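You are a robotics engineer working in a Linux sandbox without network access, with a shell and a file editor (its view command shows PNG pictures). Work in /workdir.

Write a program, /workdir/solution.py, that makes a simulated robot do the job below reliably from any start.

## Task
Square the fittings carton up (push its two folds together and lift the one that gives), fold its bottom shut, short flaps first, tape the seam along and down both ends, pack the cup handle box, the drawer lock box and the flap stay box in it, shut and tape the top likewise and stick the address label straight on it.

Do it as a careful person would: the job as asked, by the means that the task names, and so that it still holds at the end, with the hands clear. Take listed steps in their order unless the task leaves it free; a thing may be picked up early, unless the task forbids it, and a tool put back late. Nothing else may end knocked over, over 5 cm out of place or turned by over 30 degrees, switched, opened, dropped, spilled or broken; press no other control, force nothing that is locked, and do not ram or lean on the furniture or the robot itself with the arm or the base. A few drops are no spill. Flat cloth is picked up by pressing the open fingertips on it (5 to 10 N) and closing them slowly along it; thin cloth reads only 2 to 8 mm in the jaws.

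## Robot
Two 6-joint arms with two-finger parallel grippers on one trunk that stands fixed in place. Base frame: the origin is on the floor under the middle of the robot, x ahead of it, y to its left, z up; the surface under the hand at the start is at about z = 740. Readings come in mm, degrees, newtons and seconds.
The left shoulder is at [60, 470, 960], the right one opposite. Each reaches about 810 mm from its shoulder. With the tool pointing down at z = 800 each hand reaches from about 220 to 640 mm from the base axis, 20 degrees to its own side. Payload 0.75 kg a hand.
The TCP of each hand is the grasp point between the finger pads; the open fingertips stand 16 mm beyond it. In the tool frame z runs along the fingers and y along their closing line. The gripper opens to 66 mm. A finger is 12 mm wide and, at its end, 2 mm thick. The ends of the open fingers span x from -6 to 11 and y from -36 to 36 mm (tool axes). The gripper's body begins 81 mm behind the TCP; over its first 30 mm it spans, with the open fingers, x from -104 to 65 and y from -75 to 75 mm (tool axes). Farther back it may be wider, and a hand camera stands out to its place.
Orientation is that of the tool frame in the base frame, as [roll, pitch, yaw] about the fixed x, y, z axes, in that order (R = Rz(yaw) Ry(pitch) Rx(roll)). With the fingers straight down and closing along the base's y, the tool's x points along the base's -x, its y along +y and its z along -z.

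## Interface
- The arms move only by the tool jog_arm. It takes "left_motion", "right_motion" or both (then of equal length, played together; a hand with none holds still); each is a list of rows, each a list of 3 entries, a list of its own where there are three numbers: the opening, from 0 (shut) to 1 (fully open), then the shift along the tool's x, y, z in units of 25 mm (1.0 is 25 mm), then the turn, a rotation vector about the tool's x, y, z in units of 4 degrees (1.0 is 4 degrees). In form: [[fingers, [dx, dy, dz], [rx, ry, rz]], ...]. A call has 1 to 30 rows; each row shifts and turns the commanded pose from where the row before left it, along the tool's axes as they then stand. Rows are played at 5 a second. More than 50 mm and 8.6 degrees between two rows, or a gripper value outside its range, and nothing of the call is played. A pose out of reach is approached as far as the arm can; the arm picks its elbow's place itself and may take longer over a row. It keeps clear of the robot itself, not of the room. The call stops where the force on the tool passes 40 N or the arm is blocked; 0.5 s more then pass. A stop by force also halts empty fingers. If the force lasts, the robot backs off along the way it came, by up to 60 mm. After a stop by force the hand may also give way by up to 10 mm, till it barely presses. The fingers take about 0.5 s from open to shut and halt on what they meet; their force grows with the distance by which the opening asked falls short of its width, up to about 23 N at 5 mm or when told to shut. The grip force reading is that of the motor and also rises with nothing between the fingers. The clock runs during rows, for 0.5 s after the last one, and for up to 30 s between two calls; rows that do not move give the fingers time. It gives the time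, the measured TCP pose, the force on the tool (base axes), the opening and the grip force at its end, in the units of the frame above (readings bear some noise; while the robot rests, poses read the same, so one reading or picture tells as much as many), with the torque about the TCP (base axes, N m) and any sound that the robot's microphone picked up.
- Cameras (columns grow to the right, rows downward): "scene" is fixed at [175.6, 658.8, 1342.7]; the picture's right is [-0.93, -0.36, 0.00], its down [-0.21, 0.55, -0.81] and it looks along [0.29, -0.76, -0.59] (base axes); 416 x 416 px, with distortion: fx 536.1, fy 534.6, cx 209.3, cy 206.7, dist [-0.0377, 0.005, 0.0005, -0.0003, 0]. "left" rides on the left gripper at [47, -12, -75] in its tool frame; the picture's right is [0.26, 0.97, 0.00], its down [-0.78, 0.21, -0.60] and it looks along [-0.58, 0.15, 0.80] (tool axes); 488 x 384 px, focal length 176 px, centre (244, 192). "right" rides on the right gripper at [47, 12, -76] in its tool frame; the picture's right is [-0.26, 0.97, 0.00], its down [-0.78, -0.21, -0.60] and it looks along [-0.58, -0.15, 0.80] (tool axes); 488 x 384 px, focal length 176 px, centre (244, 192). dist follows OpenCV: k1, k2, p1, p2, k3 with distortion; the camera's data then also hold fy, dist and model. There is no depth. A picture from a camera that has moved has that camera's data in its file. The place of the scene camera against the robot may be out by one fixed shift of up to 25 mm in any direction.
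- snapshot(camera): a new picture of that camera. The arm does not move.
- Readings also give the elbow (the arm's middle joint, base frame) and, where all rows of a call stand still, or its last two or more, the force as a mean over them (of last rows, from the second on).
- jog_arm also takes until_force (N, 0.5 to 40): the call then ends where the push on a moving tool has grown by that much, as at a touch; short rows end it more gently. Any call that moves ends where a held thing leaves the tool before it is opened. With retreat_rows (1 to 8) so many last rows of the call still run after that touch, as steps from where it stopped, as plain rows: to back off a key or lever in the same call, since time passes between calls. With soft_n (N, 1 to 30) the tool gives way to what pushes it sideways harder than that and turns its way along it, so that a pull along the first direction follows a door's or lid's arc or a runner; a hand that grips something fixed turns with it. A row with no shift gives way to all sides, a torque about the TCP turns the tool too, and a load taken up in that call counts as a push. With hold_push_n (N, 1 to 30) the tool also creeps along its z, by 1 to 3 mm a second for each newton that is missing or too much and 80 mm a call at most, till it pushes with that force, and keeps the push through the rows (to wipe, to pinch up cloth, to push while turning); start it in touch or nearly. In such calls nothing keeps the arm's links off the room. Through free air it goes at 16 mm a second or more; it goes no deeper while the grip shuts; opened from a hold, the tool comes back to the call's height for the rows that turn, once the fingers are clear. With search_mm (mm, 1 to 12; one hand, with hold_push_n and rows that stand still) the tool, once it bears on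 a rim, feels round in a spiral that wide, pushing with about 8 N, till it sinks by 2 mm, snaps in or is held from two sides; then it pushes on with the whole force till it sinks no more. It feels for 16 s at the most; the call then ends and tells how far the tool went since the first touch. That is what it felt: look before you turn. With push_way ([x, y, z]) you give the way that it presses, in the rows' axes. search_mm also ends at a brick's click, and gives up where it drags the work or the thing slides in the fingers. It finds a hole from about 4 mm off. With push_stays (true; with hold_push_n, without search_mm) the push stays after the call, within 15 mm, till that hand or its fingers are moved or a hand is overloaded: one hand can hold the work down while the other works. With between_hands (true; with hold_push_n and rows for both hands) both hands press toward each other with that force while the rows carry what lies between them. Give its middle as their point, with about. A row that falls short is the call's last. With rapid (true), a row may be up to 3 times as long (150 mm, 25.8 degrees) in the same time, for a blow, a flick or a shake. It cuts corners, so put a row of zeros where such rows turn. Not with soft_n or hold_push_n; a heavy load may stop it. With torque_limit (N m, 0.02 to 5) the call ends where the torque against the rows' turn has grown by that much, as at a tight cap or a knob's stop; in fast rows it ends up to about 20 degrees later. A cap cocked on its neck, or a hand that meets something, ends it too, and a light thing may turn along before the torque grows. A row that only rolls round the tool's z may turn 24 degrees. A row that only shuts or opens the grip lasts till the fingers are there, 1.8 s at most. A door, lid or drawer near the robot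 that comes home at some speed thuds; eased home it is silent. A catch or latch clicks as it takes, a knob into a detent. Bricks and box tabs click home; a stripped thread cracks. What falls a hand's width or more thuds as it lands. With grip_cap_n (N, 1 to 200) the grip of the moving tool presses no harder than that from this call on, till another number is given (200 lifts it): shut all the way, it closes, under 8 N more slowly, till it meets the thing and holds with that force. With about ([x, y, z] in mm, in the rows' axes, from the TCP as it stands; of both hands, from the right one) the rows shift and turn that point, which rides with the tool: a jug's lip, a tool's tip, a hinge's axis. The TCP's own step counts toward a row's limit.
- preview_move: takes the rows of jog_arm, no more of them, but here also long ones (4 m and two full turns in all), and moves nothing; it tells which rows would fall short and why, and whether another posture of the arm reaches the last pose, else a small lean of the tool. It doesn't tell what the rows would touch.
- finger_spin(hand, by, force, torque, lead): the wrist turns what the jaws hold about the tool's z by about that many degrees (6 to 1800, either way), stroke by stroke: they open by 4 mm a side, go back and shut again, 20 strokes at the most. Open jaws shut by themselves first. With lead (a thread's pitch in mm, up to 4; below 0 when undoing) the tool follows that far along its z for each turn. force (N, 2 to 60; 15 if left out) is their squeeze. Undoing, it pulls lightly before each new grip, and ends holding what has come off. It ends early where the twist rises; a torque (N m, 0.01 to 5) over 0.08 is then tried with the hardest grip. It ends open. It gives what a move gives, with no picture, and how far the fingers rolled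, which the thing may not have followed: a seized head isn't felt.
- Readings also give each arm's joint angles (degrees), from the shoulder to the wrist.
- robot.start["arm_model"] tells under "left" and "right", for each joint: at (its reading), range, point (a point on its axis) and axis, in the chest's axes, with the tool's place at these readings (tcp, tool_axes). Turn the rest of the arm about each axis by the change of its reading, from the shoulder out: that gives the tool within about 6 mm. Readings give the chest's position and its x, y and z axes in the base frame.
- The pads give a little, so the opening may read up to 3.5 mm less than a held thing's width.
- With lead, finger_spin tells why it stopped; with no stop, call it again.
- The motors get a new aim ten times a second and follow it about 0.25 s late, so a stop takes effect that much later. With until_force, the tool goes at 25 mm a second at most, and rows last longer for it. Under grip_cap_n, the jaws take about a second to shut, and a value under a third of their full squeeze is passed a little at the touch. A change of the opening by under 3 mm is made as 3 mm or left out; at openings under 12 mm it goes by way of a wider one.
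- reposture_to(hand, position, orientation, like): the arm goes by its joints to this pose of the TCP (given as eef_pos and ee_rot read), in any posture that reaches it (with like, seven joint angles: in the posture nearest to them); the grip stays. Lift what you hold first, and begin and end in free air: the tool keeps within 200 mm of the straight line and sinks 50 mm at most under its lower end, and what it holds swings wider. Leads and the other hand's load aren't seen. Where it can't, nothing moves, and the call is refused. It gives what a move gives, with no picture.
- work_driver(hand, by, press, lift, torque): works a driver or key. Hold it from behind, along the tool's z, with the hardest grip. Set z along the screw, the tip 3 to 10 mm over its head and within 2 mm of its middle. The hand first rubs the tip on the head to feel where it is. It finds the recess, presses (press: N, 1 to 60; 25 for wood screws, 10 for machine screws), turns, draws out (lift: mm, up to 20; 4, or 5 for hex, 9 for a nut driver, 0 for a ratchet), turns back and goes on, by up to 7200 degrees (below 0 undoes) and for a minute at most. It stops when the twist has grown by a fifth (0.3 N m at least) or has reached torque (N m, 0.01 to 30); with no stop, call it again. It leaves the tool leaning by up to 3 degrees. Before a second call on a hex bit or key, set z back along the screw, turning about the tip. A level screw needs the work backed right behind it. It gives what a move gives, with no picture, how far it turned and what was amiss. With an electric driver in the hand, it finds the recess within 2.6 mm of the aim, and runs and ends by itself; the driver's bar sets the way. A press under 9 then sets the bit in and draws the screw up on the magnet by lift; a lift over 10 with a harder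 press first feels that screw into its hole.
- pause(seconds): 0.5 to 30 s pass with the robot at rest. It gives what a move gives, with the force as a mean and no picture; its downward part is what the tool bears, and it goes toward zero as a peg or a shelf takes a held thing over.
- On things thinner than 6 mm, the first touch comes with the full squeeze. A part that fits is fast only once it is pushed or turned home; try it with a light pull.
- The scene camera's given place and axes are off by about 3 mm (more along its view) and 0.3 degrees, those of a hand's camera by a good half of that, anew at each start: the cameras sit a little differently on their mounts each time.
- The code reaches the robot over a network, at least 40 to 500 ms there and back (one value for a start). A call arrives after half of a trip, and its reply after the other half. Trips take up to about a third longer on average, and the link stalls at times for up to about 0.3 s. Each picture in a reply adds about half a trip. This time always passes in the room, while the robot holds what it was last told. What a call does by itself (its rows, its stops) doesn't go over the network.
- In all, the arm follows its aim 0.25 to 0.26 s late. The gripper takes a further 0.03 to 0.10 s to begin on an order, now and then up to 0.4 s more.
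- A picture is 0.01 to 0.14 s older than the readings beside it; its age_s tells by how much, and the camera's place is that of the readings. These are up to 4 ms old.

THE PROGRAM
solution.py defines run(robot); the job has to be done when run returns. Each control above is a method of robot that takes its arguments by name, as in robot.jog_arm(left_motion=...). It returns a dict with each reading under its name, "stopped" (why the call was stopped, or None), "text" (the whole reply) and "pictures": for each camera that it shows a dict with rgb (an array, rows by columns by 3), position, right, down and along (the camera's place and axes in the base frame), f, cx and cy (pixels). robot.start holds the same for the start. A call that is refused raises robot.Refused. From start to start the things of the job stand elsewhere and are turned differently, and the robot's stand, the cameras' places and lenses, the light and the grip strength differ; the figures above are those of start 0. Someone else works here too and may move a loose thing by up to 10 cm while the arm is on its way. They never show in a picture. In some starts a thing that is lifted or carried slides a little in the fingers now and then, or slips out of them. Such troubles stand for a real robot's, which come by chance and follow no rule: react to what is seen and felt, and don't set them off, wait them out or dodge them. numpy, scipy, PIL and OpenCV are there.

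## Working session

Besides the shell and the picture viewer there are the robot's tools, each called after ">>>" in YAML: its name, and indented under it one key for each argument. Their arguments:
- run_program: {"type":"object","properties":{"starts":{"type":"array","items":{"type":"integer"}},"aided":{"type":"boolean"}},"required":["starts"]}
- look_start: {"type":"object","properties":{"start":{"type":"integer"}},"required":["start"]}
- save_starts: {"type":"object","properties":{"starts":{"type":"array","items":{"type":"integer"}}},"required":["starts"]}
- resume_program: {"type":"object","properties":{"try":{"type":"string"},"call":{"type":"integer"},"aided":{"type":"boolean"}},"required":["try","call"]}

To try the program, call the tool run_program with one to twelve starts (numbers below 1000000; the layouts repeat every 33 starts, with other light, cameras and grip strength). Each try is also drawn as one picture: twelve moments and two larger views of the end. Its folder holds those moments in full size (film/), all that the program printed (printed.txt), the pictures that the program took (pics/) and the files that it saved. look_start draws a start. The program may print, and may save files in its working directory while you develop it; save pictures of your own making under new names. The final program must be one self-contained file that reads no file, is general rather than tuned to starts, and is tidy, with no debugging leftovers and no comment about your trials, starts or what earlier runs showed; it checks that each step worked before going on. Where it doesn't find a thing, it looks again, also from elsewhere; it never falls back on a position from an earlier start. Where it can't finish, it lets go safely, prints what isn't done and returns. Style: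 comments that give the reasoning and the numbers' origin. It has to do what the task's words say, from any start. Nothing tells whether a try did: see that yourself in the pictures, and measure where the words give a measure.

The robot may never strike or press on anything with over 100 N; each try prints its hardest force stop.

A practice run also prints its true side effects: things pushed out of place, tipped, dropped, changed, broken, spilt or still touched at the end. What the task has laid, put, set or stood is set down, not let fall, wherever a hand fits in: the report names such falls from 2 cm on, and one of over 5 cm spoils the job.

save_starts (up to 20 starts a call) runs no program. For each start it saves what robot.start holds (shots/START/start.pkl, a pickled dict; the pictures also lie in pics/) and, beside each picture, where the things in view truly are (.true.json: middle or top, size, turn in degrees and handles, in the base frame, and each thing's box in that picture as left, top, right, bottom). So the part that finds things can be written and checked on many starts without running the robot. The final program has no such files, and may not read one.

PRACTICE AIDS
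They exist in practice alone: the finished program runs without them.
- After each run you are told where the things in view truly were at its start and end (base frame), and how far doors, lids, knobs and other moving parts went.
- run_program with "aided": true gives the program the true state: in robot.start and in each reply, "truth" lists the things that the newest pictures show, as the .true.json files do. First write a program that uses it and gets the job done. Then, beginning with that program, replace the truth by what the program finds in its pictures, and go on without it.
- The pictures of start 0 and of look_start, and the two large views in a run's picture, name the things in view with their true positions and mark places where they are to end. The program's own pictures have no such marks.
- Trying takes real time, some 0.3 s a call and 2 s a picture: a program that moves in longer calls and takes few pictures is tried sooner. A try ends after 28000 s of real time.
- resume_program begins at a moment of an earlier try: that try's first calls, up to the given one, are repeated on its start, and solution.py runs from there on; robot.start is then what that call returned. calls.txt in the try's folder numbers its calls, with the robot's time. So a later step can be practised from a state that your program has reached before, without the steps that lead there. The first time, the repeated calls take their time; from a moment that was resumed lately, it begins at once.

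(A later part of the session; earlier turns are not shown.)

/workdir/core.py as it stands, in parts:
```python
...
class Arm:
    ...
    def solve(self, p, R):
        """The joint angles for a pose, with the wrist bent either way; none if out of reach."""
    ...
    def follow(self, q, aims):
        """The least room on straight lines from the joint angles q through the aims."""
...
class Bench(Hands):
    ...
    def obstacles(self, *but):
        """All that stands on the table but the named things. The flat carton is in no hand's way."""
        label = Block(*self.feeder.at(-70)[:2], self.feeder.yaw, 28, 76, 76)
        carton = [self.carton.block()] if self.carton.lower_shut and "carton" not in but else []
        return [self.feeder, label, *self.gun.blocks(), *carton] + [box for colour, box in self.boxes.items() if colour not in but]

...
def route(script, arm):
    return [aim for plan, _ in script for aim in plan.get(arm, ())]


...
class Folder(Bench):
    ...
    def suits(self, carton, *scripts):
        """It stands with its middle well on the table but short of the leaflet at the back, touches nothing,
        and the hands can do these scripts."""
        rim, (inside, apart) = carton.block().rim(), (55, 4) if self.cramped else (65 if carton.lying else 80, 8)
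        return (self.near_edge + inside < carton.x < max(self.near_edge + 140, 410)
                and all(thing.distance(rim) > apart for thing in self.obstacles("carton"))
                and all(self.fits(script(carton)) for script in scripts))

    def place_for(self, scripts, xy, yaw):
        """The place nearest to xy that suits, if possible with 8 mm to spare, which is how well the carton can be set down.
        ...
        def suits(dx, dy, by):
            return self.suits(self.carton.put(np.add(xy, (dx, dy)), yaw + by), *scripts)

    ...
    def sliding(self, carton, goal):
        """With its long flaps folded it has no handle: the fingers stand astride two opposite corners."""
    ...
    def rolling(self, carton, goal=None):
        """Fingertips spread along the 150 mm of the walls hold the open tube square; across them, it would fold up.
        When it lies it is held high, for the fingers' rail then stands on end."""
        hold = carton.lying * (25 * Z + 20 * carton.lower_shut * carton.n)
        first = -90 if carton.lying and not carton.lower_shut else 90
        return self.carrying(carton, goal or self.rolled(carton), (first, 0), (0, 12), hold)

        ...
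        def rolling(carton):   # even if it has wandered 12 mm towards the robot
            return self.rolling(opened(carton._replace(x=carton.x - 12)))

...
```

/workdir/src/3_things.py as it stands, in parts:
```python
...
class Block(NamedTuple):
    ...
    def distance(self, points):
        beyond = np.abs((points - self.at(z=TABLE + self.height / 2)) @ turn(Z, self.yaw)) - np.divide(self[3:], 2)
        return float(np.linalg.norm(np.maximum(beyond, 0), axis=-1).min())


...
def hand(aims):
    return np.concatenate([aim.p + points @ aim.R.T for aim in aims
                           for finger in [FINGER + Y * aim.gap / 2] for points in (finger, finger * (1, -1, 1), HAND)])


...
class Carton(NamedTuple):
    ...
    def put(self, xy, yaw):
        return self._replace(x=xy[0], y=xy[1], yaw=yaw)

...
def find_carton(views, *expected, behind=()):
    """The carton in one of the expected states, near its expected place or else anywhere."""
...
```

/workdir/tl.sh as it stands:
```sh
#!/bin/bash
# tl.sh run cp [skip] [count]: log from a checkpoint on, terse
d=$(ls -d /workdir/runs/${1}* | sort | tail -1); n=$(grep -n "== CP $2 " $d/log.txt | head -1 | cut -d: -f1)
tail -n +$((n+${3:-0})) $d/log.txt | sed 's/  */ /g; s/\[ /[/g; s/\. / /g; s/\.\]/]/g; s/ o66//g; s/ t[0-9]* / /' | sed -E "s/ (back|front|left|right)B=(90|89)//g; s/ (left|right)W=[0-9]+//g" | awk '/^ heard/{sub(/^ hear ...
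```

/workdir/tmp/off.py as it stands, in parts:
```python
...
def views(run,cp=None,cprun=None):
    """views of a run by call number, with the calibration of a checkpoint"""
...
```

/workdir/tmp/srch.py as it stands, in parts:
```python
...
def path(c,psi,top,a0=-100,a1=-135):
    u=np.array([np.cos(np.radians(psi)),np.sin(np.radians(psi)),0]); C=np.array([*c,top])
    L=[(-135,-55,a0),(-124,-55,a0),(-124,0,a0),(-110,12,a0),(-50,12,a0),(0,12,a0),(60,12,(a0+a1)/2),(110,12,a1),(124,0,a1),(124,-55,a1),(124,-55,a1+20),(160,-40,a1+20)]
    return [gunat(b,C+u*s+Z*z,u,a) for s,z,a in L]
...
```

```bash
cd /workdir && W=150 ./tl.sh 107_start175 629 0 70; tail -5 runs/107_start175/log.txt | cut -c1-300
```

```text
== CP 629 t1178
#630 l [409 145 1023] e[0 1 5] F[-4 2 -1] | r [406 -94 1023] e[-3 -1 -8] F[-3 -2 0]
 find_carton [408.1 27.6 89.2 90 0 0 0 0 1 ] agree 0.96 in[406 29 748] -90 backW=92 rightT=1
== STEP pack
#633 r [310 -450 1000] e[-3 -1 -1] F[3 1 0]
#634 l [415 27 944] e[0 -1 5] F[-4 6 -1]
 find_carton [409.3 25 89.8 90 0 0 0 0 1 ] agree 0.96 in[406 29 748] -90 backW=92 rightT=1
 find_box [430.9 50.8 -1 90 45 35 ] agree 0.93 red true [427.0, 53.0, 764.0] 0.0 7
== CP 635 t1190
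== STEP pack
#636 r [310 -450 1010] e[-2 -1 -2] F[0 0 -2]
#637 r [310 -450 1000] e[-2 -1 -1] F[1 0 2]
#638 l [415 27 944] e[0 -1 4] F[-4 6 -1]
#639 l [389 25 943] e[-3 -1 4] F[4 -6 0]
 find_carton [410.7 24.3 89.6 90 0 0 0 0 1 ] agree 0.97 in[406 29 748] -90 backW=92 rightT=1
 find_box [363.8 359 92.6 85 52 40 ] agree 0.90 blue true [361.0, 364.0, 760.0] 91.0 0
#641 l [389 25 1010] e[-1 1 5] F[-2 6 -3]
#642 l [310 330 1000] e[1 1 3] F[2 -2 0]
#643 l [352 367 931] e[0 -2 5] F[0 1 1]
 find_box [366.1 363.1 90.7 85 52 40 ] agree 0.96 blue true [361.0, 364.0, 760.0] 91.0 0
#645 r [408 -209 1054] e[-1 -2 -7] F[-3 -1 0]
#646 l [366 351 875] e[1 -1 4] F[-2 1 -1]
#647 l [366 351 825] e[2 -2 5] F[0 0 1]
 find_box [365.3 362.9 90.6 85 52 40 ] agree 0.97 blue true [361.0, 364.0, 760.0] 91.0 0
#649 l [365 351 787] e[-1 -2 -1] F[1 0 1]
#650 l [365 351 787] e[-1 -1 -1] F[0 0 1]
#651 l [365 351 755] e[1 1 0] F[0 0 1]
#652 l [365 351 755] e[1 1 0] F[1 0 7] o52
#653 l [440 -6 985] e[2 1 -2] F[-4 7 -3] o52
 still_there 1.0 agree 0.97 [-2.1 1.9 1.6]
#656 l [440 -6 829] e[-1 4 1] F[0 -2 0] o52
#657 l [440 -6 829] e[-1 4 -5] F[-3 5 -1] o52
#658 l [440 -6 829] e[0 0 0] F[-3 4 -1] o52
#659 l [440 -6 792] e[3 -4 5] F[0 0 0] o52
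#660 l [440 -6 792] e[0 1 -3] F[0 -1 0] o52
#661 l [440 -6 792] e[-1 1 -3] F[1 -1 2] o52
#662 l [440 -6 792] e[-1 1 -3] F[-1 1 -1] o52
#663 l [440 5 778] e[-2 -7 11] F[-1 0 5] o52
#664 l [440 5 778] e[-1 -7 12] F[0 0 0] o60
#665 l [440 5 985] e[-1 0 8] F[-2 6 -2] o60
== CP 665 t1240
#666 l [410 144 1023] e[0 1 8] F[-3 1 -2] | r [406 -95 1023] e[-2 -1 -8] F[-3 -2 -1]
 find_carton [408.5 28.3 89.4 90 0 0 0 0 1 ] agree 0.92 in[406 29 748] -90 backW=92 rightT=1
== STEP pack
#669 r [310 -450 1000] e[-3 1 -4] F[3 1 0]
#670 l [415 28 944] e[-1 0 9] F[-4 6 -2]
 find_carton [408.8 24.8 89.6 90 0 0 0 0 1 ] agree 0.91 in[406 29 748] -90 backW=92 rightT=1
 find_box [440.2 1.2 1.2 85 52 40 ] agree 0.93 blue true [437.0, 2.0, 766.0] -179.0 5
== CP 671 t1251
== STEP pack
#672 r [310 -450 1010] e[-2 0 -3] F[0 1 -1]
#673 r [310 -450 1000] e[-2 0 -2] F[2 -1 2]
#674 l [415 28 944] e[0 0 9] F[-4 4 -1]
#675 l [389 25 943] e[-3 -1 8] F[4 -5 0]
 find_carton [409.6 23.6 89.5 90 0 0 0 0 1 ] agree 0.93 in[406 29 748] -90 backW=92 rightT=1
 find_box FAILED the cup handle box isn't to be seen [np.float64(0.0)]
#677 l [389 25 1010] e[-1 -1 9] F[-3 6 -2]
#678 l [310 330 1000] e[0 2 6] F[3 -1 1]
#679 l [433 280 931] e[0 1 7] F[-3 1 0]
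 find_box [445.3 273.8 15.5 100 55 42 ] agree 0.93 green true [440.0, 275.0, 761.0] -164.0 0
#681 r [408 -210 1054] e[-1 -2 -7] F[-2 -1 -1]
#682 l [457 277 877] e[2 -1 9] F[-3 1 -2]
#683 l [457 277 827] e[2 -1 7] F[0 1 2]
 find_box [443.9 274.6 16 100 55 42 ] agree 0.98 green true [440.0, 275.0, 761.0] -164.0 0
#685 l [455 278 789] e[0 -1 0] F[0 0 1]
#686 l [455 278 789] e[-1 -1 0] F[1 0 1]
#687 l [455 278 757] e[-1 -1 2] F[1 0 2]
#688 l [455 278 757] e[-1 -1 2] F[1 -1 5] o54
 STOP stopped in row 8 (left hand): the held thing left the tool; the commanded pose is now the measured one
#689 l [440 260 918] e[0 0 0] F[0 0 -2] o0
#688 t1277 l [455 278 757] e[-1 -1  2] F[ 1 -1  5] o54
   STOP stopped in row 8 (left hand): the held thing left the tool; the commanded pose is now the measured one
#689 t1279 l [440 260 918] e[0 0 0] F[ 0  0 -2] o0
== HITCH Hitch('the thing has left the fingers')
== stopped
```

View /workdir/runs/107_start175/film.png

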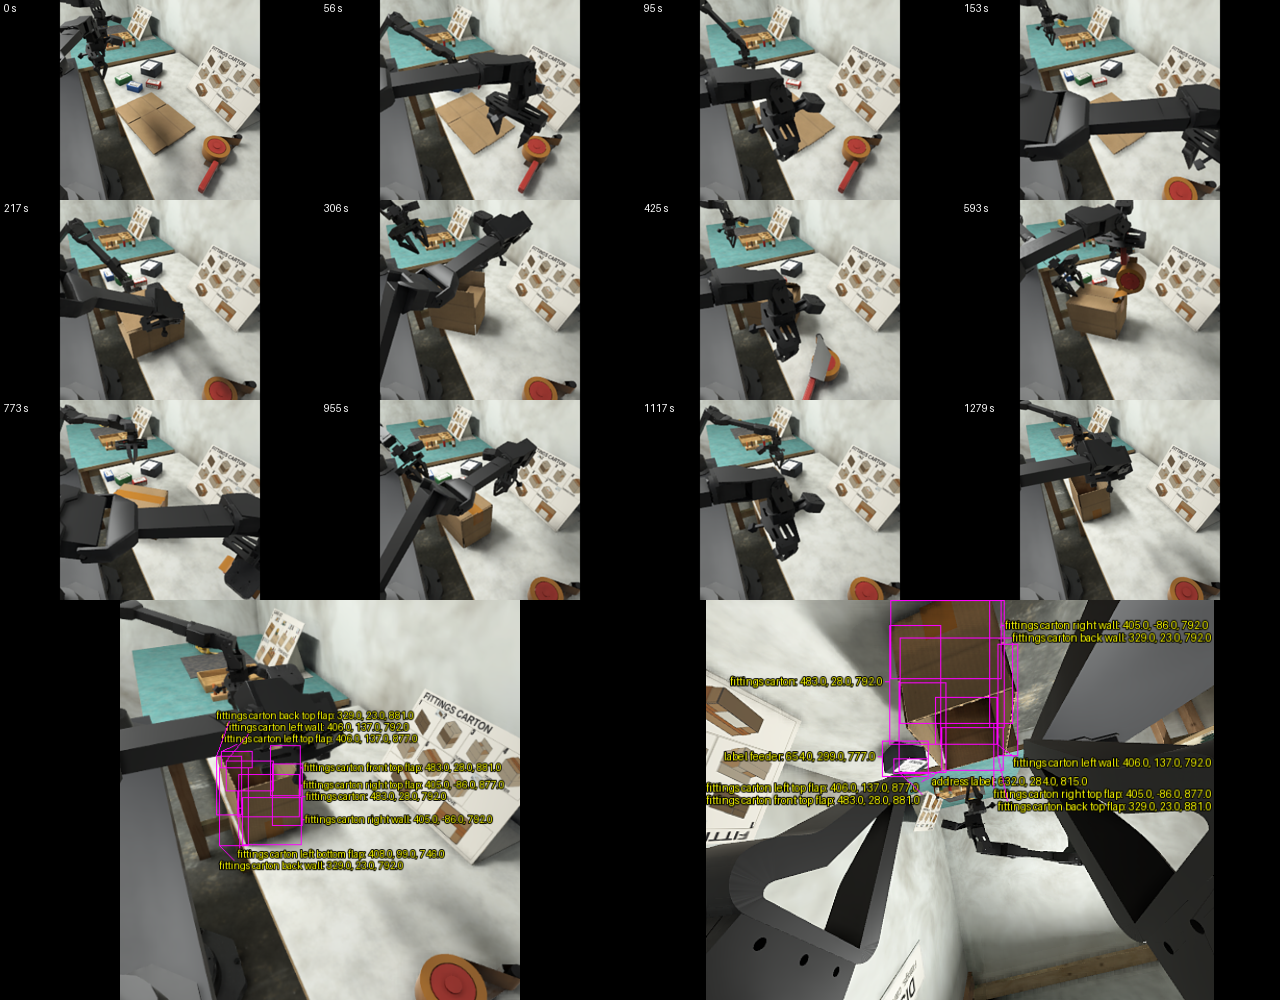

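```bash
cd /workdir && W=150 ./tl.sh 107_start175 190 0 48 | grep -v "^ still\|^ find_carton"; grep -n "tape_seen\|STEP tape" runs/107_start175/log.txt | cut -c1-200
```

```text
== CP 190 t327
#191 l [327 -23 1073] e[-8 3 -2] F[0 0 -2] | r [471 -211 1073] e[-1 1 -2] F[-6 -1 -2]
== STEP tape
#194 l [310 330 1000] e[-8 -1 -5] F[2 0 0] | r [310 -450 1000] e[2 4 -2] F[2 0 1]
#195 r [490 -620 1000] e[2 2 -6] F[-4 2 -2]
 find_gun [404.1 -644 15.3 0 ] agree 0.94 true [400.0, -644.0, 769.0] 15.0 0
#197 r [490 -620 1040] e[2 2 -7] F[-4 2 -2]
#199 r [477 -624 861] e[-3 1 -6] F[0 0 1]
#200 r [444 -633 786] e[-4 3 -5] F[0 0 2]
#201 r [444 -633 786] e[-4 3 -5] F[1 0 1]
#202 r [444 -633 751] e[1 0 0] F[-1 1 2]
#203 r [444 -633 751] e[1 0 0] F[-1 2 1] o22
#204 r [496 -619 927] e[-2 -1 -4] F[-5 2 -5] o22
#206 r [468 -432 994] e[-3 -1 0] F[-3 -1 -4] o22
#207 l [347 -56 985] e[-7 4 -2] F[-2 4 1]
#208 r [576 -223 1056] e[-2 -2 -1] F[-5 -1 -5] o22
#209 r [550 -202 1056] e[-2 0 -5] F[6 2 -4] o22
 find_grasp [-49.1 0 -14.3] [0 -0.1 -0 ] agree 0.81 handle [541 -212 1002] true [536.0, -210.0, 1003.0] 154.0 90
#212 l [347 -56 1010] e[-1 -1 3] F[0 1 -2]
#213 l [310 330 1000] e[0 1 1] F[2 0 0]
#213 r [550 -202 1056] e[-2 0 -4] F[5 1 -5] o22
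== HITCH Hitch("the right hand can't reach [571 -223 1241]")
#214 l [310 331 1001] e[-4 2 0] F[2 -1 1]
#215 r [550 -201 1051] e[-1 -2 1] F[2 1 1] o47
#216 l [310 332 1066] e[-2 1 -1] F[0 0 -2]
#217 r [528 -228 1102] e[-1 -1 -9] F[2 -1 0] o47
#218 l [310 330 1000] e[-1 0 0] F[1 1 1]
#219 r [310 -450 1000] e[-2 0 -4] F[3 0 1]
== CP 219 t385
#220 l [324 -22 1074] e[-1 1 2] F[-2 3 -1] | r [469 -211 1074] e[0 -1 -9] F[-5 -1 -1]
== STEP tape
#223 l [310 330 1000] e[-2 0 0] F[1 -2 0] | r [310 -450 1000] e[-3 1 -3] F[2 0 -1]
#224 r [491 -620 1000] e[-2 -1 -7] F[-4 1 -2]
 find_gun [649.8 -511 162.1 2 ] agree 0.80 true [647.0, -511.0, 761.0] 161.0 176
#226 r [617 -500 878] e[-5 2 -10] F[-6 0 -1]
#227 r [617 -500 803] e[-5 2 -8] F[1 0 4]
#228 r [617 -500 803] e[-5 3 -8] F[2 1 5]
 find_gun [655.5 -511.8 159.8 2 ] agree 0.91 true [648.0, -511.0, 761.0] 160.0 176
#230 r [623 -500 748] e[15 2 45] F[-15 1 36]
#231 r [623 -500 748] e[-1 -4 -1] F[-3 1 13] o0
#232 r [391 -537 749] e[3 -2 1] F[3 -1 -2] o0
== HITCH Hitch('the thing has left the fingers')
#233 l [307 330 1000] e[-2 1 0] F[2 -2 0]
#234 r [394 -539 750] e[-2 0 0] F[2 0 -1] o25
#235 l [307 331 1065] e[-2 1 0] F[0 0 -1]
180:== STEP tape
210:== STEP tape
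232:== STEP tape
243:== STEP tape
352:   tape_seen [1.  0.4 1. ] agree 0.95 true [408.0, -653.0, 769.0] 14.0 0
353:== STEP tape
417:   tape_seen [1. 0. 1.] agree 0.95 true [411.0, -650.0, 769.0] 13.0 0
418:== STEP tape
481:   tape_seen [1. 0. 1.] agree 0.95 true [415.0, -650.0, 769.0] 14.0 0
```

```bash
cd /workdir && cat src/6_tape.py
```

```text
HANDLE = 24.0   # the gun's handle, between the jaws
# Where the gun is picked up. Nearer by, the leaning hand would touch the robot;
# turned less, the wrist would have to pass through straight.
STAND = Gun(410, -650, 15)
TIPPING_PLACE = Gun(380, -570, -15)   # where the hand can lean far over to either side


class Taper(Folder):
    """The tape gun, in the right hand."""

    # Where the fingertips are on the gun, in its axes. The hand leans towards the head, so that the gun
    # can hang from it; from a grip straight across the handle it would swing down and creep out.
    usual_grasp = grasp = np.array([41.0, 0, -18]), lean(X, 45, camera_up=True)
    strips = 0        # how many have been begun on this end of the carton
    gun_home = None   # where it lay before it was first touched

    def see_gun(self):
        arm, gun = self.right, self.gun
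        views = self.look({arm: self.vantage(arm, point(gun, TABLE) + 70 * heading(gun.yaw), gun.yaw, 0, 260)})
        try:
            self.gun = find_gun(views, self.carton, gun)
        except Hitch:
            self.gun = find_gun(self.sweep(arm), self.carton)
        self.gun_home = self.gun_home or self.gun

    def on_handle(self, gun, up=0, gap=JAWS):
        """From above; with the hand the other way round if the gun, as last seen, points back at the robot.
        An upright hand reaches 555 from its shoulder: beyond that it leans out."""
        p, R = gun.pose()
        p = p + R[:, 0] * LIES[gun.lie][3]
        out = point(p - self.right.shoulder, 0)
        R = turn(np.cross(out, Z), np.clip((size(out) - 555) / 3.5, 0, 40)) @ lean(heading(gun.yaw), 0, abs(wrap(self.gun.yaw)) > 115)
        return Aim(point(p, max(p[2] - 21, TABLE + 8 + abs(R[2, 1]) * JAWS / 2) + up), R, gap)

    def tipping(self, gun, tipped):
        """The hand rolls it past its balance: that is at 26 degrees when it stands on edge, at 66 when it lies on its face."""
        (p, R), grip = gun.pose(), self.on_handle(gun)
        for share in np.linspace(0, 0.55 if tipped.lie in (FLAT, FACE_DOWN) else 0.88, 5)[1:]:
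            q, Q = between((p, R), tipped.pose(), share)
            q[2] = TABLE + 4 - (np.concatenate(GUN + [LOOSE_END]) @ Q[2]).min()
            aim = Aim(q + Q @ R.T @ (grip.p - p), Q @ R.T @ grip.R, JAWS)
            yield aim.moved(Z * max(TABLE + 8 - hand([aim])[:, 2].min(), 0)).opened(0)

    def handle_gun(self, there, lie):
        """Draws the gun there by its handle, and tips it if it is to lie another way. The open hand
        comes upright before it rises, or its lower finger would take the handle along."""
        arm, gun, end = self.right, self.gun, there._replace(lie=lie)
        aims = [self.on_handle(there, 1, 0), *(self.tipping(there, end) if there.lie != lie else ())]
        leaving = [self.on_handle(end, up) for up in (2, 130)]
        self.body.enter({arm: [self.on_handle(gun, 130), self.on_handle(gun), *aims, *leaving]})
        self.approach({arm: self.on_handle(gun, 55)})
        self.gun = find_gun(self.pictures(arm), self.carton, gun)
        if self.gun.lie == gun.lie and size(np.subtract(self.gun, gun)[:2]) < 30:
            self.move({arm: self.on_handle(self.gun)}, 15)
            self.grip(arm)
            self.move({arm: aims}, 12, 5, holding=HANDLE)
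            self.gun = end
            self.grip(arm, JAWS)
            self.move({arm: leaving}, 25)
        self.rise(arm, 1000)

    def shift_gun(self, goal):
        """If it has fallen some other way up, it is first turned back, a quarter at a time; a raised handle is pressed down."""
        for _ in range(7):
            self.see_gun()
            gun, place = self.gun, goal if self.gun.lie == FLAT else TIPPING_PLACE
            by = wrap(place.yaw - gun.yaw)
            if gun.lie == FLAT and size(np.subtract(gun, goal)[:2]) < 15 and abs(by) < 8:
                return
            there = Gun(*place[:2], gun.yaw + np.clip(by, -90, 90), HEAD_UP if gun.lie == HANDLE_UP else gun.lie)
            self.handle_gun(there, there.lie if abs(by) > 90 else HEAD_UP if gun.lie == FACE_DOWN else FLAT)
        raise Hitch("the tape gun won't lie where it should")

    def gun_at(self, p, R, gap=0):
        return Aim(p + R @ self.grasp[0], R @ self.grasp[1], gap)

    def roller_at(self, p, way, angle, push=np.zeros(3)):
        """The roller's middle at p, rolling along `way`; at -90 degrees the gun hangs straight down."""
        R = frame(np.cross(Z, way), way * cos(angle) + Z * sin(angle))
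        aim = self.gun_at(p - R @ ROLLER, R)
        return aim._replace(push=push, at=p - aim.p)

    def raising(self, gun):
        """Up by the handle while the head stays on the table, then low over it and round towards the carton."""
        p, R = gun.pose()
        head = point(p + R[:, 0] * 248, TABLE)
        swing = [self.gun_at(head + Q @ (p - head) + Z * min(angle, 3) - R[:, 0] * max(1.5 * angle - 30, 0), Q @ R)
                 for angle in range(0, 61, 10) for Q in [turn(R[:, 1], angle)]]
        return swing, [swing[-1].moved(30 * Z - 20 * R[:, 0])] + [
            self.roller_at(np.array([x, y, z]), heading(way), angle)
            for x, y, z, way, angle in ((480, -540, 790.0, -30, -80), (440, -480, 800.0, 30, -90), (450, -400, 800.0, 90, -90))]

    def reaching(self, gun):
        grip, way = self.gun_at(*gun.pose(), JAWS), heading(gun.yaw)
        return [Aim(grip.p + 110 * Z + 35 * way, lean(way, 20, camera_up=True), JAWS), grip.moved(35 * Z), grip]

    def take_gun(self):
        arm = self.right
        self.shift_gun(STAND)
        above, near, grip = self.reaching(self.gun)
        self.body.enter({arm: [above, near, grip, *sum(self.raising(self.gun), [])]})
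        self.approach({arm: near}, mm=20)
        self.move({arm: grip}, 10, rest=2)
        self.grip(arm)
        demand(abs(self.body.gap(arm) - HANDLE + 2) < 5, "the tape gun isn't in the jaws")
        (p, R), (tips, axes) = self.gun.pose(), self.body.pose(arm)
        self.grasp = (tips - p) @ R * (1, 0, 1), R.T @ grip.R
        swing, carry = self.raising(self.gun)
        self.move({arm: swing[1:]}, 15, 4, holding=HANDLE)
        arm.load = 3.5, (np.array([120, 15, 0]) - self.grasp[0]) @ self.grasp[1]   # its weight is mostly the roll's
        self.move({arm: carry}, 30, 6, holding=HANDLE)

    def check_grasp(self, views):
        self.grasp = find_grasp(views, *self.body.pose(self.right), self.grasp, self.carton.parts())

    def lay_gun_down(self):
        """If it has slid in the jaws it is laid so much farther out, so that the hand ends where it began. The hand
        leans no more than it did then, or its housing would meet the table: that turns the gun back in the jaws."""
        arm = self.right
        with suppress(Hitch):
            self.check_grasp(self.pictures(arm))
        x, y, _ = point(self.gun, 0) + heading(self.gun.yaw) * max(self.usual_grasp[0][0] - self.grasp[0][0], 0)
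        self.gun = self.gun._replace(x=x, y=y)
        swing, carry = self.raising(self.gun)
        self.grasp = np.array([self.grasp[0][0], 0, self.usual_grasp[0][2]]), self.usual_grasp[1]
        above, near, grip = self.reaching(self.gun)
        swing = [Aim(point(aim.p, max(aim.p[2], grip.p[2])), grip.R if aim.R[2, 2] > grip.R[2, 2] else aim.R) for aim in swing]
        self.move({arm: carry[::-1]}, 30, 6, holding=HANDLE)
        arm.load = 0.0, np.zeros(3)
        self.move({arm: swing[::-1]}, 15, 4, holding=HANDLE)
        self.grip(arm, JAWS)
        self.move({arm: [near, above]})

    def taping(self, carton):
        """The left hand holds the flaps shut, at first astride the seam and then beside it. The roller, 12 in radius,
        runs up one end wall, along the seam and down the other; the tape takes hold from about 5 N on. At the far
        wall the gun leans well ahead, so that the roller meets it and the blade stays off the tape."""
        u, n, top = carton.u, carton.n, carton.top

        def astride(up, force=0):
            return Aim(top + 80 * u + up * Z, lean(-u, 40), JAWS, -force * Z)

        def beside(up, force=0, along=20, across=52):
            return Aim(top + along * u + across * n + up * Z, lean(heading(carton.yaw + 115), 55), 0, -force * Z)

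        def roll(*stations):
            return {self.right: [self.roller_at(top + along * u + up * Z, u, angle, force * (u * cos(way) + Z * sin(way)))
                                 for along, up, angle, force, way in stations]}

        return [({self.left: [astride(65)]}, 35),
                (roll((-170, -58, -90, 0, 0), (-137, -58, -90, 0, 0)), 15),
                ({self.left: [astride(40, 5), astride(20, 12), astride(10, 12)]}, 8),
                (roll((-124, -58, -90, 0, 0), (-120, -58, -90, 8, 0)), 4),
                *((roll((-120, up, -90, 8, 0)), 8) for up in (-46, -30, -8)),
                # The push eases at the corner, or the roller would shoot over it and the blade cut.
                (roll((-122, -2, -90, 5, 0), (-124, 6, -90, 3, 0), (-123, 17, -90, 2, 0), (-113, 16, -90, 2, -45), (-100, 12, -90, 8, -90)), 4),
                (roll((-20, 12, -90, 8, -90)), 10),
                ({self.left: [astride(10), astride(60), beside(90, 0, 100, 90), beside(25)]}, 30),
                ({self.left: [beside(4, 12)]}, 8),
                (roll((50, 12, -100, 8, -90)), 14),
                (roll((107, 12, -100, 8, -90)), 10),
                # Loaded, it would spring far down the wall from this corner: so it goes round in the air.
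                # Its weight and the wall's push turn it by 8 degrees in the jaws: the roller is 25 lower than told.
                (roll((108, 18, -100, 0, 0), (128, 20, -135, 0, 0), (131, 14, -149, 0, 0), (130, 0, -149, 0, 0)), 8),
                (roll((124, 0, -149, 8, 180)), 4),
                (roll((124, -15, -149, 8, 180)), 5),
                (roll((124, -32, -149, 8, 180)), 5),
                # Tipping the gun back brings the blade onto the tape.
                (roll(*((124, -38, angle, 7, 180) for angle in (-136, -130, -124, -116))), 8),
                (roll((150, -38, -116, 0, 0), (160, 50, -100, 0, 0), (-170, 50, -90, 0, 0)), 30),
                ({self.left: [beside(4), beside(90, 0, 60, 100)]}, 30)]

    def run_tape(self, carton):
        """The roller has to keep within 15 mm of the seam, or the tape doesn't take."""
        arm, shift, views = self.right, np.zeros(3), self.pictures(self.right, self.left)
        self.check_carton(views[1:])
        self.check_grasp(views)
        script = self.taping(carton)
        demand(self.grasp[0][0] > 15 and reachable(arm, route(script, arm), 0), "the tape gun has slid too far in the jaws")
        self.approach({arm: script[1][0][arm][-1]})
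        self.guesses, self.body.heard = (carton._replace(long_left=90, long_right=90), carton), ""
        self.perform(script[2:3])
        for plan, mm in script[3:7]:
            shift = self.roll_along(plan[arm], mm, shift)
        demand("rip" in self.body.heard, "the tape doesn't come off the roll")
        self.strips += 1
        for plan, mm in script[7:]:
            if arm in plan:
                shift = self.roll_along(plan[arm], mm, shift)
            else:
                self.move(plan, mm, 4)

    def roll_along(self, aims, mm, shift):
        """One stretch. The gun pries the jaws apart as it is pressed, so the roller is then fed in by as much as the
        hand has overshot. A hand that is held back at a corner takes it again, wider. Gives the shift from here on."""
        arm, n, first, last = self.right, self.carton.n, aims[0].push, aims[-1].push
        shift = n * (shift @ n) + first * (shift @ first) / max(first @ first, 1)   # a feed holds for one face only
        for _ in range(4):
            self.move({arm: [aim.moved(shift) for aim in aims]}, mm, 4, holding=HANDLE)
            if size(np.cross(first, last)) < 1 or self.body.lag(arm) @ unit(first) > -8:
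                break
            shift = shift - 8 * unit(last)
        else:
            raise Hitch("the roller won't go round the corner")
        shift = shift - 0.7 * n * (self.body.lag(arm) @ n + shift @ n)   # back towards the seam
        for _ in range(4 * (size(last) > 7.5)):
            beyond = self.body.lag(arm) @ unit(last)
            if abs(beyond) < 1.5:
                break
            shift = shift + beyond * unit(last)
            demand(shift @ unit(last) < 32, "the roller has lost the carton")
            self.move({arm: aims[-1].moved(shift)}, 4, holding=HANDLE)
        return shift

    def tape(self):
        if self.in_place([self.taping], *TAPING_PLACE):
            arm, carton, self.guesses = self.right, self.carton, (self.carton,)
            self.rest(*self.arms)
            self.take_gun()
            script = self.taping(carton)
            try:
                self.approach(script[0][0])
                self.approach(script[1][0], holding=HANDLE)
                self.run_tape(carton)
            except Hitch:
                if self.body.gap(arm) > HANDLE - 9:
                    self.rest(self.left)
                    clear = self.taping(carton)[-2][0][arm][-1]
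                    self.move({arm: [Aim(point(arm.aim.p, arm.aim.p[2] + 60) - arm.aim.push * 3, arm.aim.R), clear]}, 15, holding=HANDLE)
                    self.lay_gun_down()
                raise
            self.lay_gun_down()

    def is_taped(self):
        """More than three strips would do no good: then it has to be enough that the flaps stay shut."""
        if self.carton.long_left <= 80:
            return False
        whole = min(tape_seen(self.views, self.carton)) > 0.8
        if not whole and self.strips >= 3:
            print("The tape can't be seen all along the seam and down both ends.")
        return whole or self.strips >= 3
```

```bash
cd /workdir && grep -n "def tape_seen" -A24 src/3_things.py; cat tmp/tp3.py | head -40; python3 tmp/tp3.py 107; python3 -c "
from PIL import Image; print(Image.open('tmp/a.png').size)"
```

```text
272:def tape_seen(views, carton):
273-    """The taped shares of the seam and of the upper 30 mm of both end walls. Tape is redder than
274-    the card beside it, by 6 to 20 percent, or else it shines."""
275-    def share(line, views):
276-        grid = line + np.array([-8, 8, -45, 45])[:, None, None] * carton.n
277-        looks = [(view.sample((rgb[..., 0] + 4) / (rgb[..., 1] + 4), grid), view.sample(view.light, grid))
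278-                 for view in views for rgb in [cv2.blur(view.rgb.astype(np.float32), (3, 3))]]
279-        return np.any([(red[:2] > 1.04 * red[2:].max(0)) & (red[2:].max(0) > 0.9) | (light[:2] > 1.15 * light[2:].max(0)) & (red[2:].min(0) > 0.9)
280-                       for red, light in looks], 0).all(0).mean()
281-
282-    legs = [share(carton.top + 113 * side * carton.u - np.outer(range(10, 31, 2), Z),
283-                  [view for view in views if (view.p - carton.top) @ carton.u * side > 113]) for side in (-1, 1)]
284-    return share(carton.top + np.outer(range(-100, 101, 4), carton.u), views), *legs
285-
286-
287-def label_on_feeder(view, feeder):
288-    """Whether the feeder's top is white in the middle and dark at the sides."""
289-    middle, sides = (view.sample(view.light, np.array([[feeder.at(along, across, 814) for across in rows] for along in range(-50, 20, 5)]))
290-                     for rows in (range(-25, 26, 5), (-50, 50)))
291-    return np.mean(middle > 0.6) > 0.5 and np.mean(sides < 0.5) > 0.6
292-
293-
294-def label_skew(views, carton):
295-    """The angle between the carton and the label, 114 by 76: the patch on its top that isn't card."""
296-    def patch(along, across, skew, sides=(114, 76, 0)):
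import sys,re; sys.path.insert(0,'/workdir/tmp')
from off import *
# tp3.py run... : both legs and the seam after each tape step, one strip a line (each half from the camera on its side)
ims=[]
for r in sys.argv[1:]:
  for d in sorted(glob.glob(f'/workdir/runs/{r}*')):
    run=d.split('/')[-1]; st=re.findall(r'== CP (\d+) .*\n((?:(?!==).*\n)*)(?:== STEP (\w+))?',open(d+'/log.txt').read())
    for cp,txt,step in st:
        if 'tape_seen' not in txt: continue
        cp=int(cp); job,V=views(run,cp); vs=[V[n] for n in sorted(V) if n>cp][:2]; c=find_carton(vs,*job.guesses); parts=[]
        for side in (-1,1):
            v=max(vs,key=lambda v:(v.p-c.top)@c.u*side); s=np.arange(0,215,1.)+(side<0)*-215; b=np.arange(-40,40,1.)
            along=np.clip(s,-113,113); down=np.abs(s-along); g=c.top+along[None,:,None]*c.u-down[None,:,None]*Z+b[:,None,None]*c.n
            im=cv2.remap(v.rgb,v.pixels(g).astype(np.float32),None,cv2.INTER_CUBIC).astype(np.float32)
            w=(down>0); im[:,w]*=min(2.2,im[:,~w].mean()/max(np.percentile(im[:,w].mean(2),70),20)); parts.append(np.clip(im,0,255).astype(np.uint8))
        im=np.hstack(parts); im[::6,[102,328]]=255; im[:4,[52,378]]=255; im[:, :2]=255; im[-1]=0
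        cv2.putText(im,f'{run[:3]}{run[-3:]} {cp} {np.round(tape_seen(vs,c),1)}',(110,11),0,.4,(255,255,255),1); ims.append(im)
mont(ims,'a',3)
(1290, 320)
```

View /workdir/tmp/a.png

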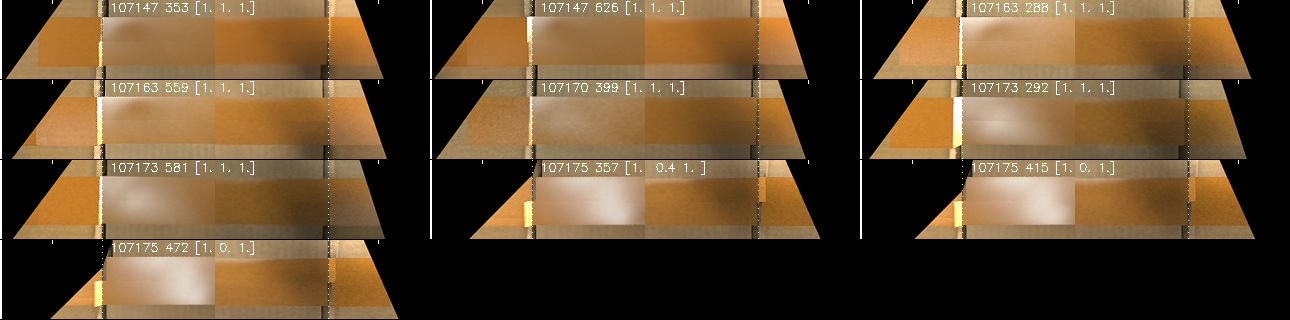

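```bash
cd /workdir && W=150 ./tl.sh 107_start175 357 0 70 | grep -v "^ still\|^ find_carton" | sed -n 14,56p; python3 tmp/rl.py 30 107_start175 | cut -c1-220 | head -20
```

```text
#372 r [450 -643 751] e[1 -2 2] F[-1 1 2] o22
#373 r [504 -630 928] e[-1 1 -5] F[-4 1 -3] o22
#375 r [466 -432 994] e[-7 -1 -2] F[-3 0 -4] o22
#376 l [350 -81 985] e[0 -1 1] F[-2 4 -1]
#377 r [570 -258 1056] e[-7 -2 -3] F[-4 -1 -4] o22
#378 r [546 -236 1056] e[-7 1 -3] F[5 1 -4] o22
 find_grasp [35.4 0 -15.9] [0 0.4 -0 ] agree 0.88 handle [533 -246 1088] true [529.0, -245.0, 1089.0] -172.0 89
#381 r [546 -236 1063] e[-3 -1 -4] F[2 0 -5] o22
#382 r [546 -236 1063] e[-3 -1 -3] F[2 0 -6] o22
#383 l [350 -81 930] e[0 1 -6] F[-3 4 19] o65
#384 r [533 -225 1063] e[-2 5 0] F[7 -2 -3] o22
#385 r [528 -222 1063] e[-3 3 0] F[8 -2 -3] o23
#386 r [525 -220 1063] e[0 3 -1] F[8 -1 -4] o23
#387 r [524 -218 1063] e[1 1 -1] F[7 -2 -4] o23
#388 r [524 -218 1075] e[0 0 -3] F[4 -4 -8] o23 <rip>
#389 r [525 -218 1091] e[0 0 -3] F[4 -3 -6] o23 <rip>
#390 r [525 -217 1113] e[0 1 -1] F[4 -5 -7] o23 <rip>
#391 r [510 -204 1133] e[6 -3 -1] F[4 0 4] o22 <rip>
#392 r [459 -158 1133] e[5 -3 -1] F[4 2 5] o22 <riprip>
#393 l [430 -82 945] e[7 1 -1] F[-6 4 0] o0
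#394 l [430 -82 924] e[5 0 2] F[2 -1 18] o0
#395 r [380 -88 1135] e[-2 -2 -1] F[-2 -2 2] o22 <riprip>
#396 r [340 -47 1135] e[2 -1 -2] F[0 -3 2] o22 <rip>
#397 r [339 -49 1133] e[3 0 0] F[2 3 8] o22
#399 r [209 69 1051] e[-5 1 -5] F[-1 1 -4] o22
#400 r [214 66 1051] e[6 -9 -6] F[-4 8 -4] o22
#401 r [222 59 1051] e[4 -6 -6] F[-3 5 -6] o23
#402 r [228 54 1051] e[1 -4 -6] F[-4 10 -4] o24 <rip>
#403 r [231 52 1051] e[-1 -3 -6] F[-3 9 -4] o24
#404 r [231 52 1036] e[-1 -3 -4] F[-3 3 -4] o24 <rip>
#405 r [232 51 1036] e[-2 -3 -6] F[-5 6 -3] o24
#406 r [232 51 1019] e[-2 -2 -5] F[-4 4 -2] o24
#407 r [304 -13 1077] e[-2 2 2] F[-2 7 -2] o24 <snap>
#408 r [571 -258 1171] e[4 -7 3] F[-5 -1 -7] o22
#409 l [432 -20 1010] e[8 1 0] F[5 -4 0] o0
 find_grasp [24.8 0 -11.7] [0 -11.8 -0 ] agree 0.90 handle [561 -277 1196] true [556.0, -278.0, 1204.0] 62.0 97
#412 r [495 -632 975] e[2 -2 4] F[-3 1 -5] o22
#413 r [450 -643 757] e[-1 -3 1] F[-1 0 0] o22
#414 r [450 -643 757] e[0 -3 1] F[0 0 1]
#415 r [484 -635 861] e[1 -1 2] F[0 -1 -1]
== CP 415 t781
#416 r [484 -635 1040] e[-1 -1 2] F[0 1 -2]
#418 l [325 -50 1022] e[2 1 0] F[-1 4 -2]
107175 250 g24 51,11,99rr 100,10,100r 134,0,146 134,-6,146 124,-15,144 123,-22,141 123,-23,141r 123,-35,140 124,-42,139 124,-42,139 124,-57,139r 135,-43,107S -162,53,87
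107175 357 g25 51,10,100rr 104,9,100r 104,9,100 139,-1,146 136,-8,147 123,-18,145 125,-27,141 123,-28,140r 124,-30,139 124,-44,139r 122,-45,139 122,-61,139 136,-45,106S -166,50,87
107175 415 g24 49,10,99rr 103,10,100r 104,10,99 137,-8,145 135,-7,146 124,-16,144 123,-23,142 122,-27,140r 123,-28,139 122,-39,139 122,-59,139r 135,-44,107S -161,49,87
```

```bash
cd /workdir && W=150 ./tl.sh 107_start170 399 0 50 | grep -v "^ still"; grep -n "near_edge\|find_table" runs/107_start170/log.txt | head -3; cat tmp/off.py | head -40
```

```text
== CP 399 t741
#400 r [480 -625 1040] e[1 4 1] F[0 0 -3]
#402 l [262 -49 1022] e[3 -1 0] F[-1 4 0] | r [432 -219 1022] e[0 0 -13] F[5 1 1]
 find_carton [346.3 -133.9 140.7 91 88 90 90 0 0 ] agree 0.98 in[355 -131 911] -39 backW=90 frontT=2 leftB=91 leftT=1 rightB=91
 tape_seen [1 1 1] agree 0.98 true [432.0, -631.0, 769.0] 17.0 0
== STEP roll
#405 l [307 4 986] e[5 3 -1] F[2 -3 -1] o30 | r [386 -271 986] e[-1 0 -6] F[3 0 0] o30
#406 l [307 4 856] e[6 3 0] F[1 0 2] o30 | r [386 -271 856] e[-6 -3 -8] F[1 0 1] o30
#409 l [313 -18 856] e[-2 1 -1] F[-4 6 1] o30 | r [380 -250 856] e[0 -8 -6] F[1 -3 -1] o31
#410 l [360 -26 856] e[7 6 -1] F[-2 7 1] o30 | r [301 -260 856] e[6 -2 2] F[2 -4 -2] o30
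#411 l [366 -4 856] e[0 0 0] F[3 -3 -2] o30 | r [295 -282 856] e[3 5 4] F[3 2 -1] o30
#412 l [366 -4 986] e[-1 0 0] F[0 -1 -1] o30 | r [295 -282 986] e[2 -1 4] F[0 0 -2] o30
== CP 412 t790
#413 l [289 -31 1022] e[0 -1 0] F[3 -4 0] | r [372 -255 1022] e[-1 0 2] F[-3 -1 -1]
 find_carton [330.4 -139.9 107.8 91 88 90 90 0 0 ] agree 0.98 in[339 -137 911] -71 backW=90 frontT=1 leftT=1 rightB=91
== STEP roll
#416 l [372 -3 986] e[0 2 -1] F[-4 2 0] o30 | r [289 -277 986] e[-1 1 5] F[2 0 0] o30
#417 l [372 -3 856] e[-1 -1 0] F[0 0 1] o30 | r [289 -277 856] e[7 0 4] F[1 0 2] o30
#420 l [365 -24 856] e[5 5 0] F[-2 6 2] o30 | r [296 -256 856] e[1 -2 0] F[-2 -4 1] o30
#421 l [367 -25 856] e[5 5 0] F[-3 6 0] o30 | r [293 -256 856] e[-1 -1 -1] F[3 -2 -1] o30
#422 l [373 -4 856] e[-2 1 -2] F[3 -4 -2] o30 | r [287 -277 856] e[-4 3 1] F[2 2 -1] o30
#423 l [373 -4 986] e[2 0 0] F[1 0 -2] o30 | r [287 -277 986] e[-5 5 2] F[0 0 -3] o30
== CP 423 t830
#424 l [295 -26 1022] e[0 3 1] F[3 -4 1] | r [365 -255 1022] e[-4 8 0] F[-2 0 -1]
 find_carton [326.6 -136.4 103.5 91 88 90 90 0 0 ] agree 0.98 in[336 -134 911] -75 backW=90 leftT=1 rightB=91
== STEP roll
== HITCH Hitch("the carton's corners are out of reach")
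#427 l [295 -23 1023] e[-1 2 2] F[1 -2 -1]
#428 r [361 -247 1022] e[0 0 -2] F[1 0 1]
#429 l [286 8 1076] e[0 2 1] F[0 -1 -1]
#430 r [370 -278 1075] e[0 -2 -5] F[-1 -1 -2]
#431 l [310 330 1000] e[-3 0 -1] F[2 -1 0]
#432 r [310 -450 1000] e[-4 1 -6] F[0 0 0]
== CP 432 t872
#433 l [299 -20 1022] e[0 0 0] F[-1 2 0] | r [355 -253 1022] e[0 -3 -7] F[-3 0 -1]
 find_carton [326.7 -136 104 91 88 90 90 0 0 ] agree 0.98 in[336 -134 911] -75 backW=90 leftT=1 rightB=91
== STEP roll
#436 l [377 -2 986] e[2 -1 1] F[-3 3 -1] o30 | r [276 -270 986] e[-3 -2 -6] F[2 0 0] o30
#437 l [377 -2 856] e[0 0 2] F[0 0 1] o30 | r [276 -270 856] e[-3 -2 -4] F[0 -1 1] o30
#440 l [369 -23 856] e[6 4 1] F[-4 8 2] o30 | r [284 -249 856] e[3 -4 -2] F[-2 -6 1] o30
#441 l [370 -24 856] e[7 4 1] F[-3 8 2] o30 | r [282 -249 856] e[3 -3 -2] F[2 -2 0] o30
#442 l [378 -3 856] e[0 -2 1] F[4 -4 -2] o30 | r [274 -270 856] e[0 0 -1] F[2 1 -1] o30
#443 l [378 -3 986] e[-1 -2 1] F[1 0 -2] o30 | r [274 -270 986] e[-2 3 -1] F[1 0 -1] o30
== CP 443 t913
#444 l [299 -20 1022] e[-3 -1 1] F[2 -4 1] | r [354 -253 1022] e[-1 1 -2] F[-3 0 -1]
 find_carton [326.6 -134.9 100.5 91 88 90 90 0 0 ] agree 0.98 in[335 -133 911] -78 backW=90 leftT=1 rightB=91
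== STEP roll
8:   find_table [200. 360.] 
"""offline helpers"""
import sys; sys.path.insert(0,'/workdir')
import dev, core, numpy as np, cv2, time, pickle, glob, json
from core import *
class Stub:
    def __init__(s,start): s.start=start
def replay(run,upto=10**9):
    """body, list of (n,view,truth)"""
    L=dev.load(run); b=Body(Stub(L[0][3])); out=[]; T={}
    for n,name,k,r in L:
        if n>upto: break
        for t in r.get('truth') or []: T[t['name']]=t
        if 'left_eef_pos' in r: b.reply=r
        for cam,pic in (r.get('pictures') or {}).items():
            if cam!='scene':
                a=b.left if cam=='left' else b.right
                v=View(pic,a,b); v.n=n; v.truth=dict(T); v.fresh={t['name']:t for t in r.get('truth') or []}; out.append(v)
    return b,out
def mont(ims,name,cols=4,sc=1):
    ims=[cv2.resize(a,None,fx=sc,fy=sc,interpolation=cv2.INTER_AREA if sc<1 else cv2.INTER_CUBIC) for a in ims]
    ims=[np.dstack([a]*3) if a.ndim==2 else a for a in ims]
    H=max(a.shape[0] for a in ims); W=max(a.shape[1] for a in ims); M=np.zeros(((len(ims)+cols-1)//cols*H,cols*W,3),np.uint8)
    for i,a in enumerate(ims): M[i//cols*H:i//cols*H+a.shape[0],i%cols*W:i%cols*W+a.shape[1]]=a
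    cv2.imwrite('/workdir/tmp/'+name+'.png',M[:,:,::-1])
def views(run,cp=None,cprun=None):
    """views of a run by call number, with the calibration of a checkpoint"""
    fs=sorted(glob.glob(f'/workdir/runs/{cprun or run}*/cp/{cp or "*"}.pkl')); job=pickle.load(open(fs[0],'rb')); b=job.body; out={}; T={}
    for n,name,k,r in dev.load(run):
        for t in r.get('truth') or []: T[t['name']]=t
        if 'left_eef_pos' in r: b.reply=r
        if name=='snapshot':
            cam=k['camera']
            if cam!='scene':
                v=View(r['pictures'][cam],b.left if cam=='left' else b.right,b); v.truth=dict(T); out[n]=v
    return job,out
def over(v,parts,covers=(),col=(0,255,0),a=None):
    a=v.rgb.copy() if a is None else a; cv2.drawContours(a,cv2.findContours(v.outline(parts,covers),cv2.RETR_LIST,cv2.CHAIN_APPROX_NONE)[0],-1,col,1); return a
def lay(l): return ((np.clip(l,-1,1)+1)*127).astype(np.uint8)
```

```bash
cd /workdir && cat > tmp/s170.py <<'E'
import sys; sys.path.insert(0,'/workdir/tmp')
from off import *
job,V=views('107_start170',443); job.carton=find_carton([V[n] for n in sorted(V) if n>443][:2],*job.guesses)
c=job.carton; print(np.round(c,1), job.near_edge, np.round(job.feeder,0), [np.round(a.offset,1) for a in job.arms])
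def why(script):
    if not script: return None
    return {a.name:(round(min(t.distance(hand(route(script,a))) for t in job.obstacles('carton')),0), round(job.plate.distance(hand(route(script,a))),0), round(max([a.follow(q,route(script,a)[1:]) for q in a.solve(*route(script,a)[0][:2])],default=-99),1)) for a in job.arms if route(script,a)}
job.cramped=False
print('roll here',why(job.rolling(c)), job.suits(c))
g=job.place_for([job.rolling,lambda t: job.sliding(t,t)],(320,-165),90); print('goal',np.round(g,1))
for yaw in (104,100,95,90,82):
  print(yaw)
  for y in (-100,-135,-165,-200,-230):
    print(y,' '.join(('R' if job.suits(k:=c.put((x,y),yaw),job.rolling) else '.')+('s' if job.sliding(k,k) else '.') for x in range(290,400,12)))
E
python3 tmp/s170.py; grep -n "^HAND" -B3 -A22 src/3_things.py
```

```text
[ 326.6 -134.9  100.5   91.    88.    90.    90.     0.     0. ] 200.0 [471.  13.  -6. 118. 120.  75.] [array([ 0.9,  0.1,  0.1, -0.1, -1. , -5.3]), array([-1.7,  0. , -0.2,  1.9,  4.1, -2.6])]
roll here {'left': (0.0, 41.0, np.float64(25.4)), 'right': (68.0, 72.0, np.float64(4.6))} False
goal [ 320. -149.   90.   91.   88.   90.   90.    0.    0.]
104
-100 .s .s Rs .s .s .s .s .s .s .s
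-135 .s .s .s .s .s .s .s .s .s .s
-165 .s .s .s .s .s .s .s .s .s .s
-200 .s .s .s .s .s .s .s .s .s .s
-230 .s .s .s .s .s .s .s .. .. .s
100
-100 R. Rs Rs .s .s .s .s .s .s .s
-135 R. Rs Rs .s .s .s .s .s .s .s
-165 .. .s .s .s .s .s .s .s .s .s
-200 .. .s .s .s .s .s .s .s .s .s
-230 .. .s .s .s .. .s .s .s .s .s
95
-100 R. R. .s .s .s .s .s .s .s .s
-135 R. R. .s .s .s .s .s .s .s .s
-165 R. R. .s .s .s .s .s .s .s .s
-200 .. .. .s .s .s .s .s .s .s .s
-230 .. .. .. .. .s .s .s .s .s .s
90
-100 R. .. .. .s .s .s .s .s .s .s
-135 R. .. .. .s .s .s .s .s .s .s
-165 R. R. .. .s .s .s .s .s .s .s
-200 .. .. .. .s .s .s .s .s .s .s
-230 .. .. .. .s .s .s .s .s .s .s
82
-100 .. .s .s .s .s .s .s .s .s .s
-135 R. Rs .s .s .s .s .s .s .s .s
-165 R. Rs .s .s .s .s .s .s .s .s
-200 R. Rs .s .s .s .s .s .s .s .s
-230 .. .s .s .s .s .s .s .s .s .s
39-
40-# Points on the outside of a hand, from the fingertips: a finger's wedge, with the jaws shut, and the rest.
41-FINGER = np.array([(x * (8 + 0.35 * back), 3 + 0.4 * back, -back) for back in range(0, 73, 8) for x in (-1, 0, 1)])
42:HAND = np.array([*product((-15, 14, 43), range(-75, 76, 25), (-97, -120)),     # the fingers' rail
43-                 *product([65], (-25, 25), [-97]),                             # the camera
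44-                 *product((-104, -70, -35), (-22, 22), (-116, -156)),          # the housing opposite it
45-                 *product((-30, 30), (-30, 30), (-140, -180, -220, -245))])    # the wrist
46-
47-
48-def hand(aims):
49-    return np.concatenate([aim.p + points @ aim.R.T for aim in aims
50-                           for finger in [FINGER + Y * aim.gap / 2] for points in (finger, finger * (1, -1, 1), HAND)])
51-
52-
53-# The carton's walls are 220 and 150 long and 101 high; the flaps are 76 deep and the board 3 thick.
54-LONG, SHORT, FLAP = 220.0, 150.0, 76.0
55-HINGE_LONG, HINGE_SHORT = 50.5, 47.0   # from the walls' middle
56-STRAIGHT, SHUT = (0, 0, 0), (90, 90, 90)
57-
58-
59-def carton_parts(shear, upper, lower):
60-    """Walls and flaps round the z axis, the long walls along x. Shear is the angle at the first fold:
61-    0 flat, 90 square. upper and lower tell how far the short flaps and each long one are folded."""
62-    slant = SHORT * heading(180 - shear)
63-    folds = np.array([X * LONG, X * LONG + slant, slant, 0 * X]) - (X * LONG + slant) / 2
64-    parts = [folds]   # what is seen through the tube takes on its colour, so it counts as closed
```

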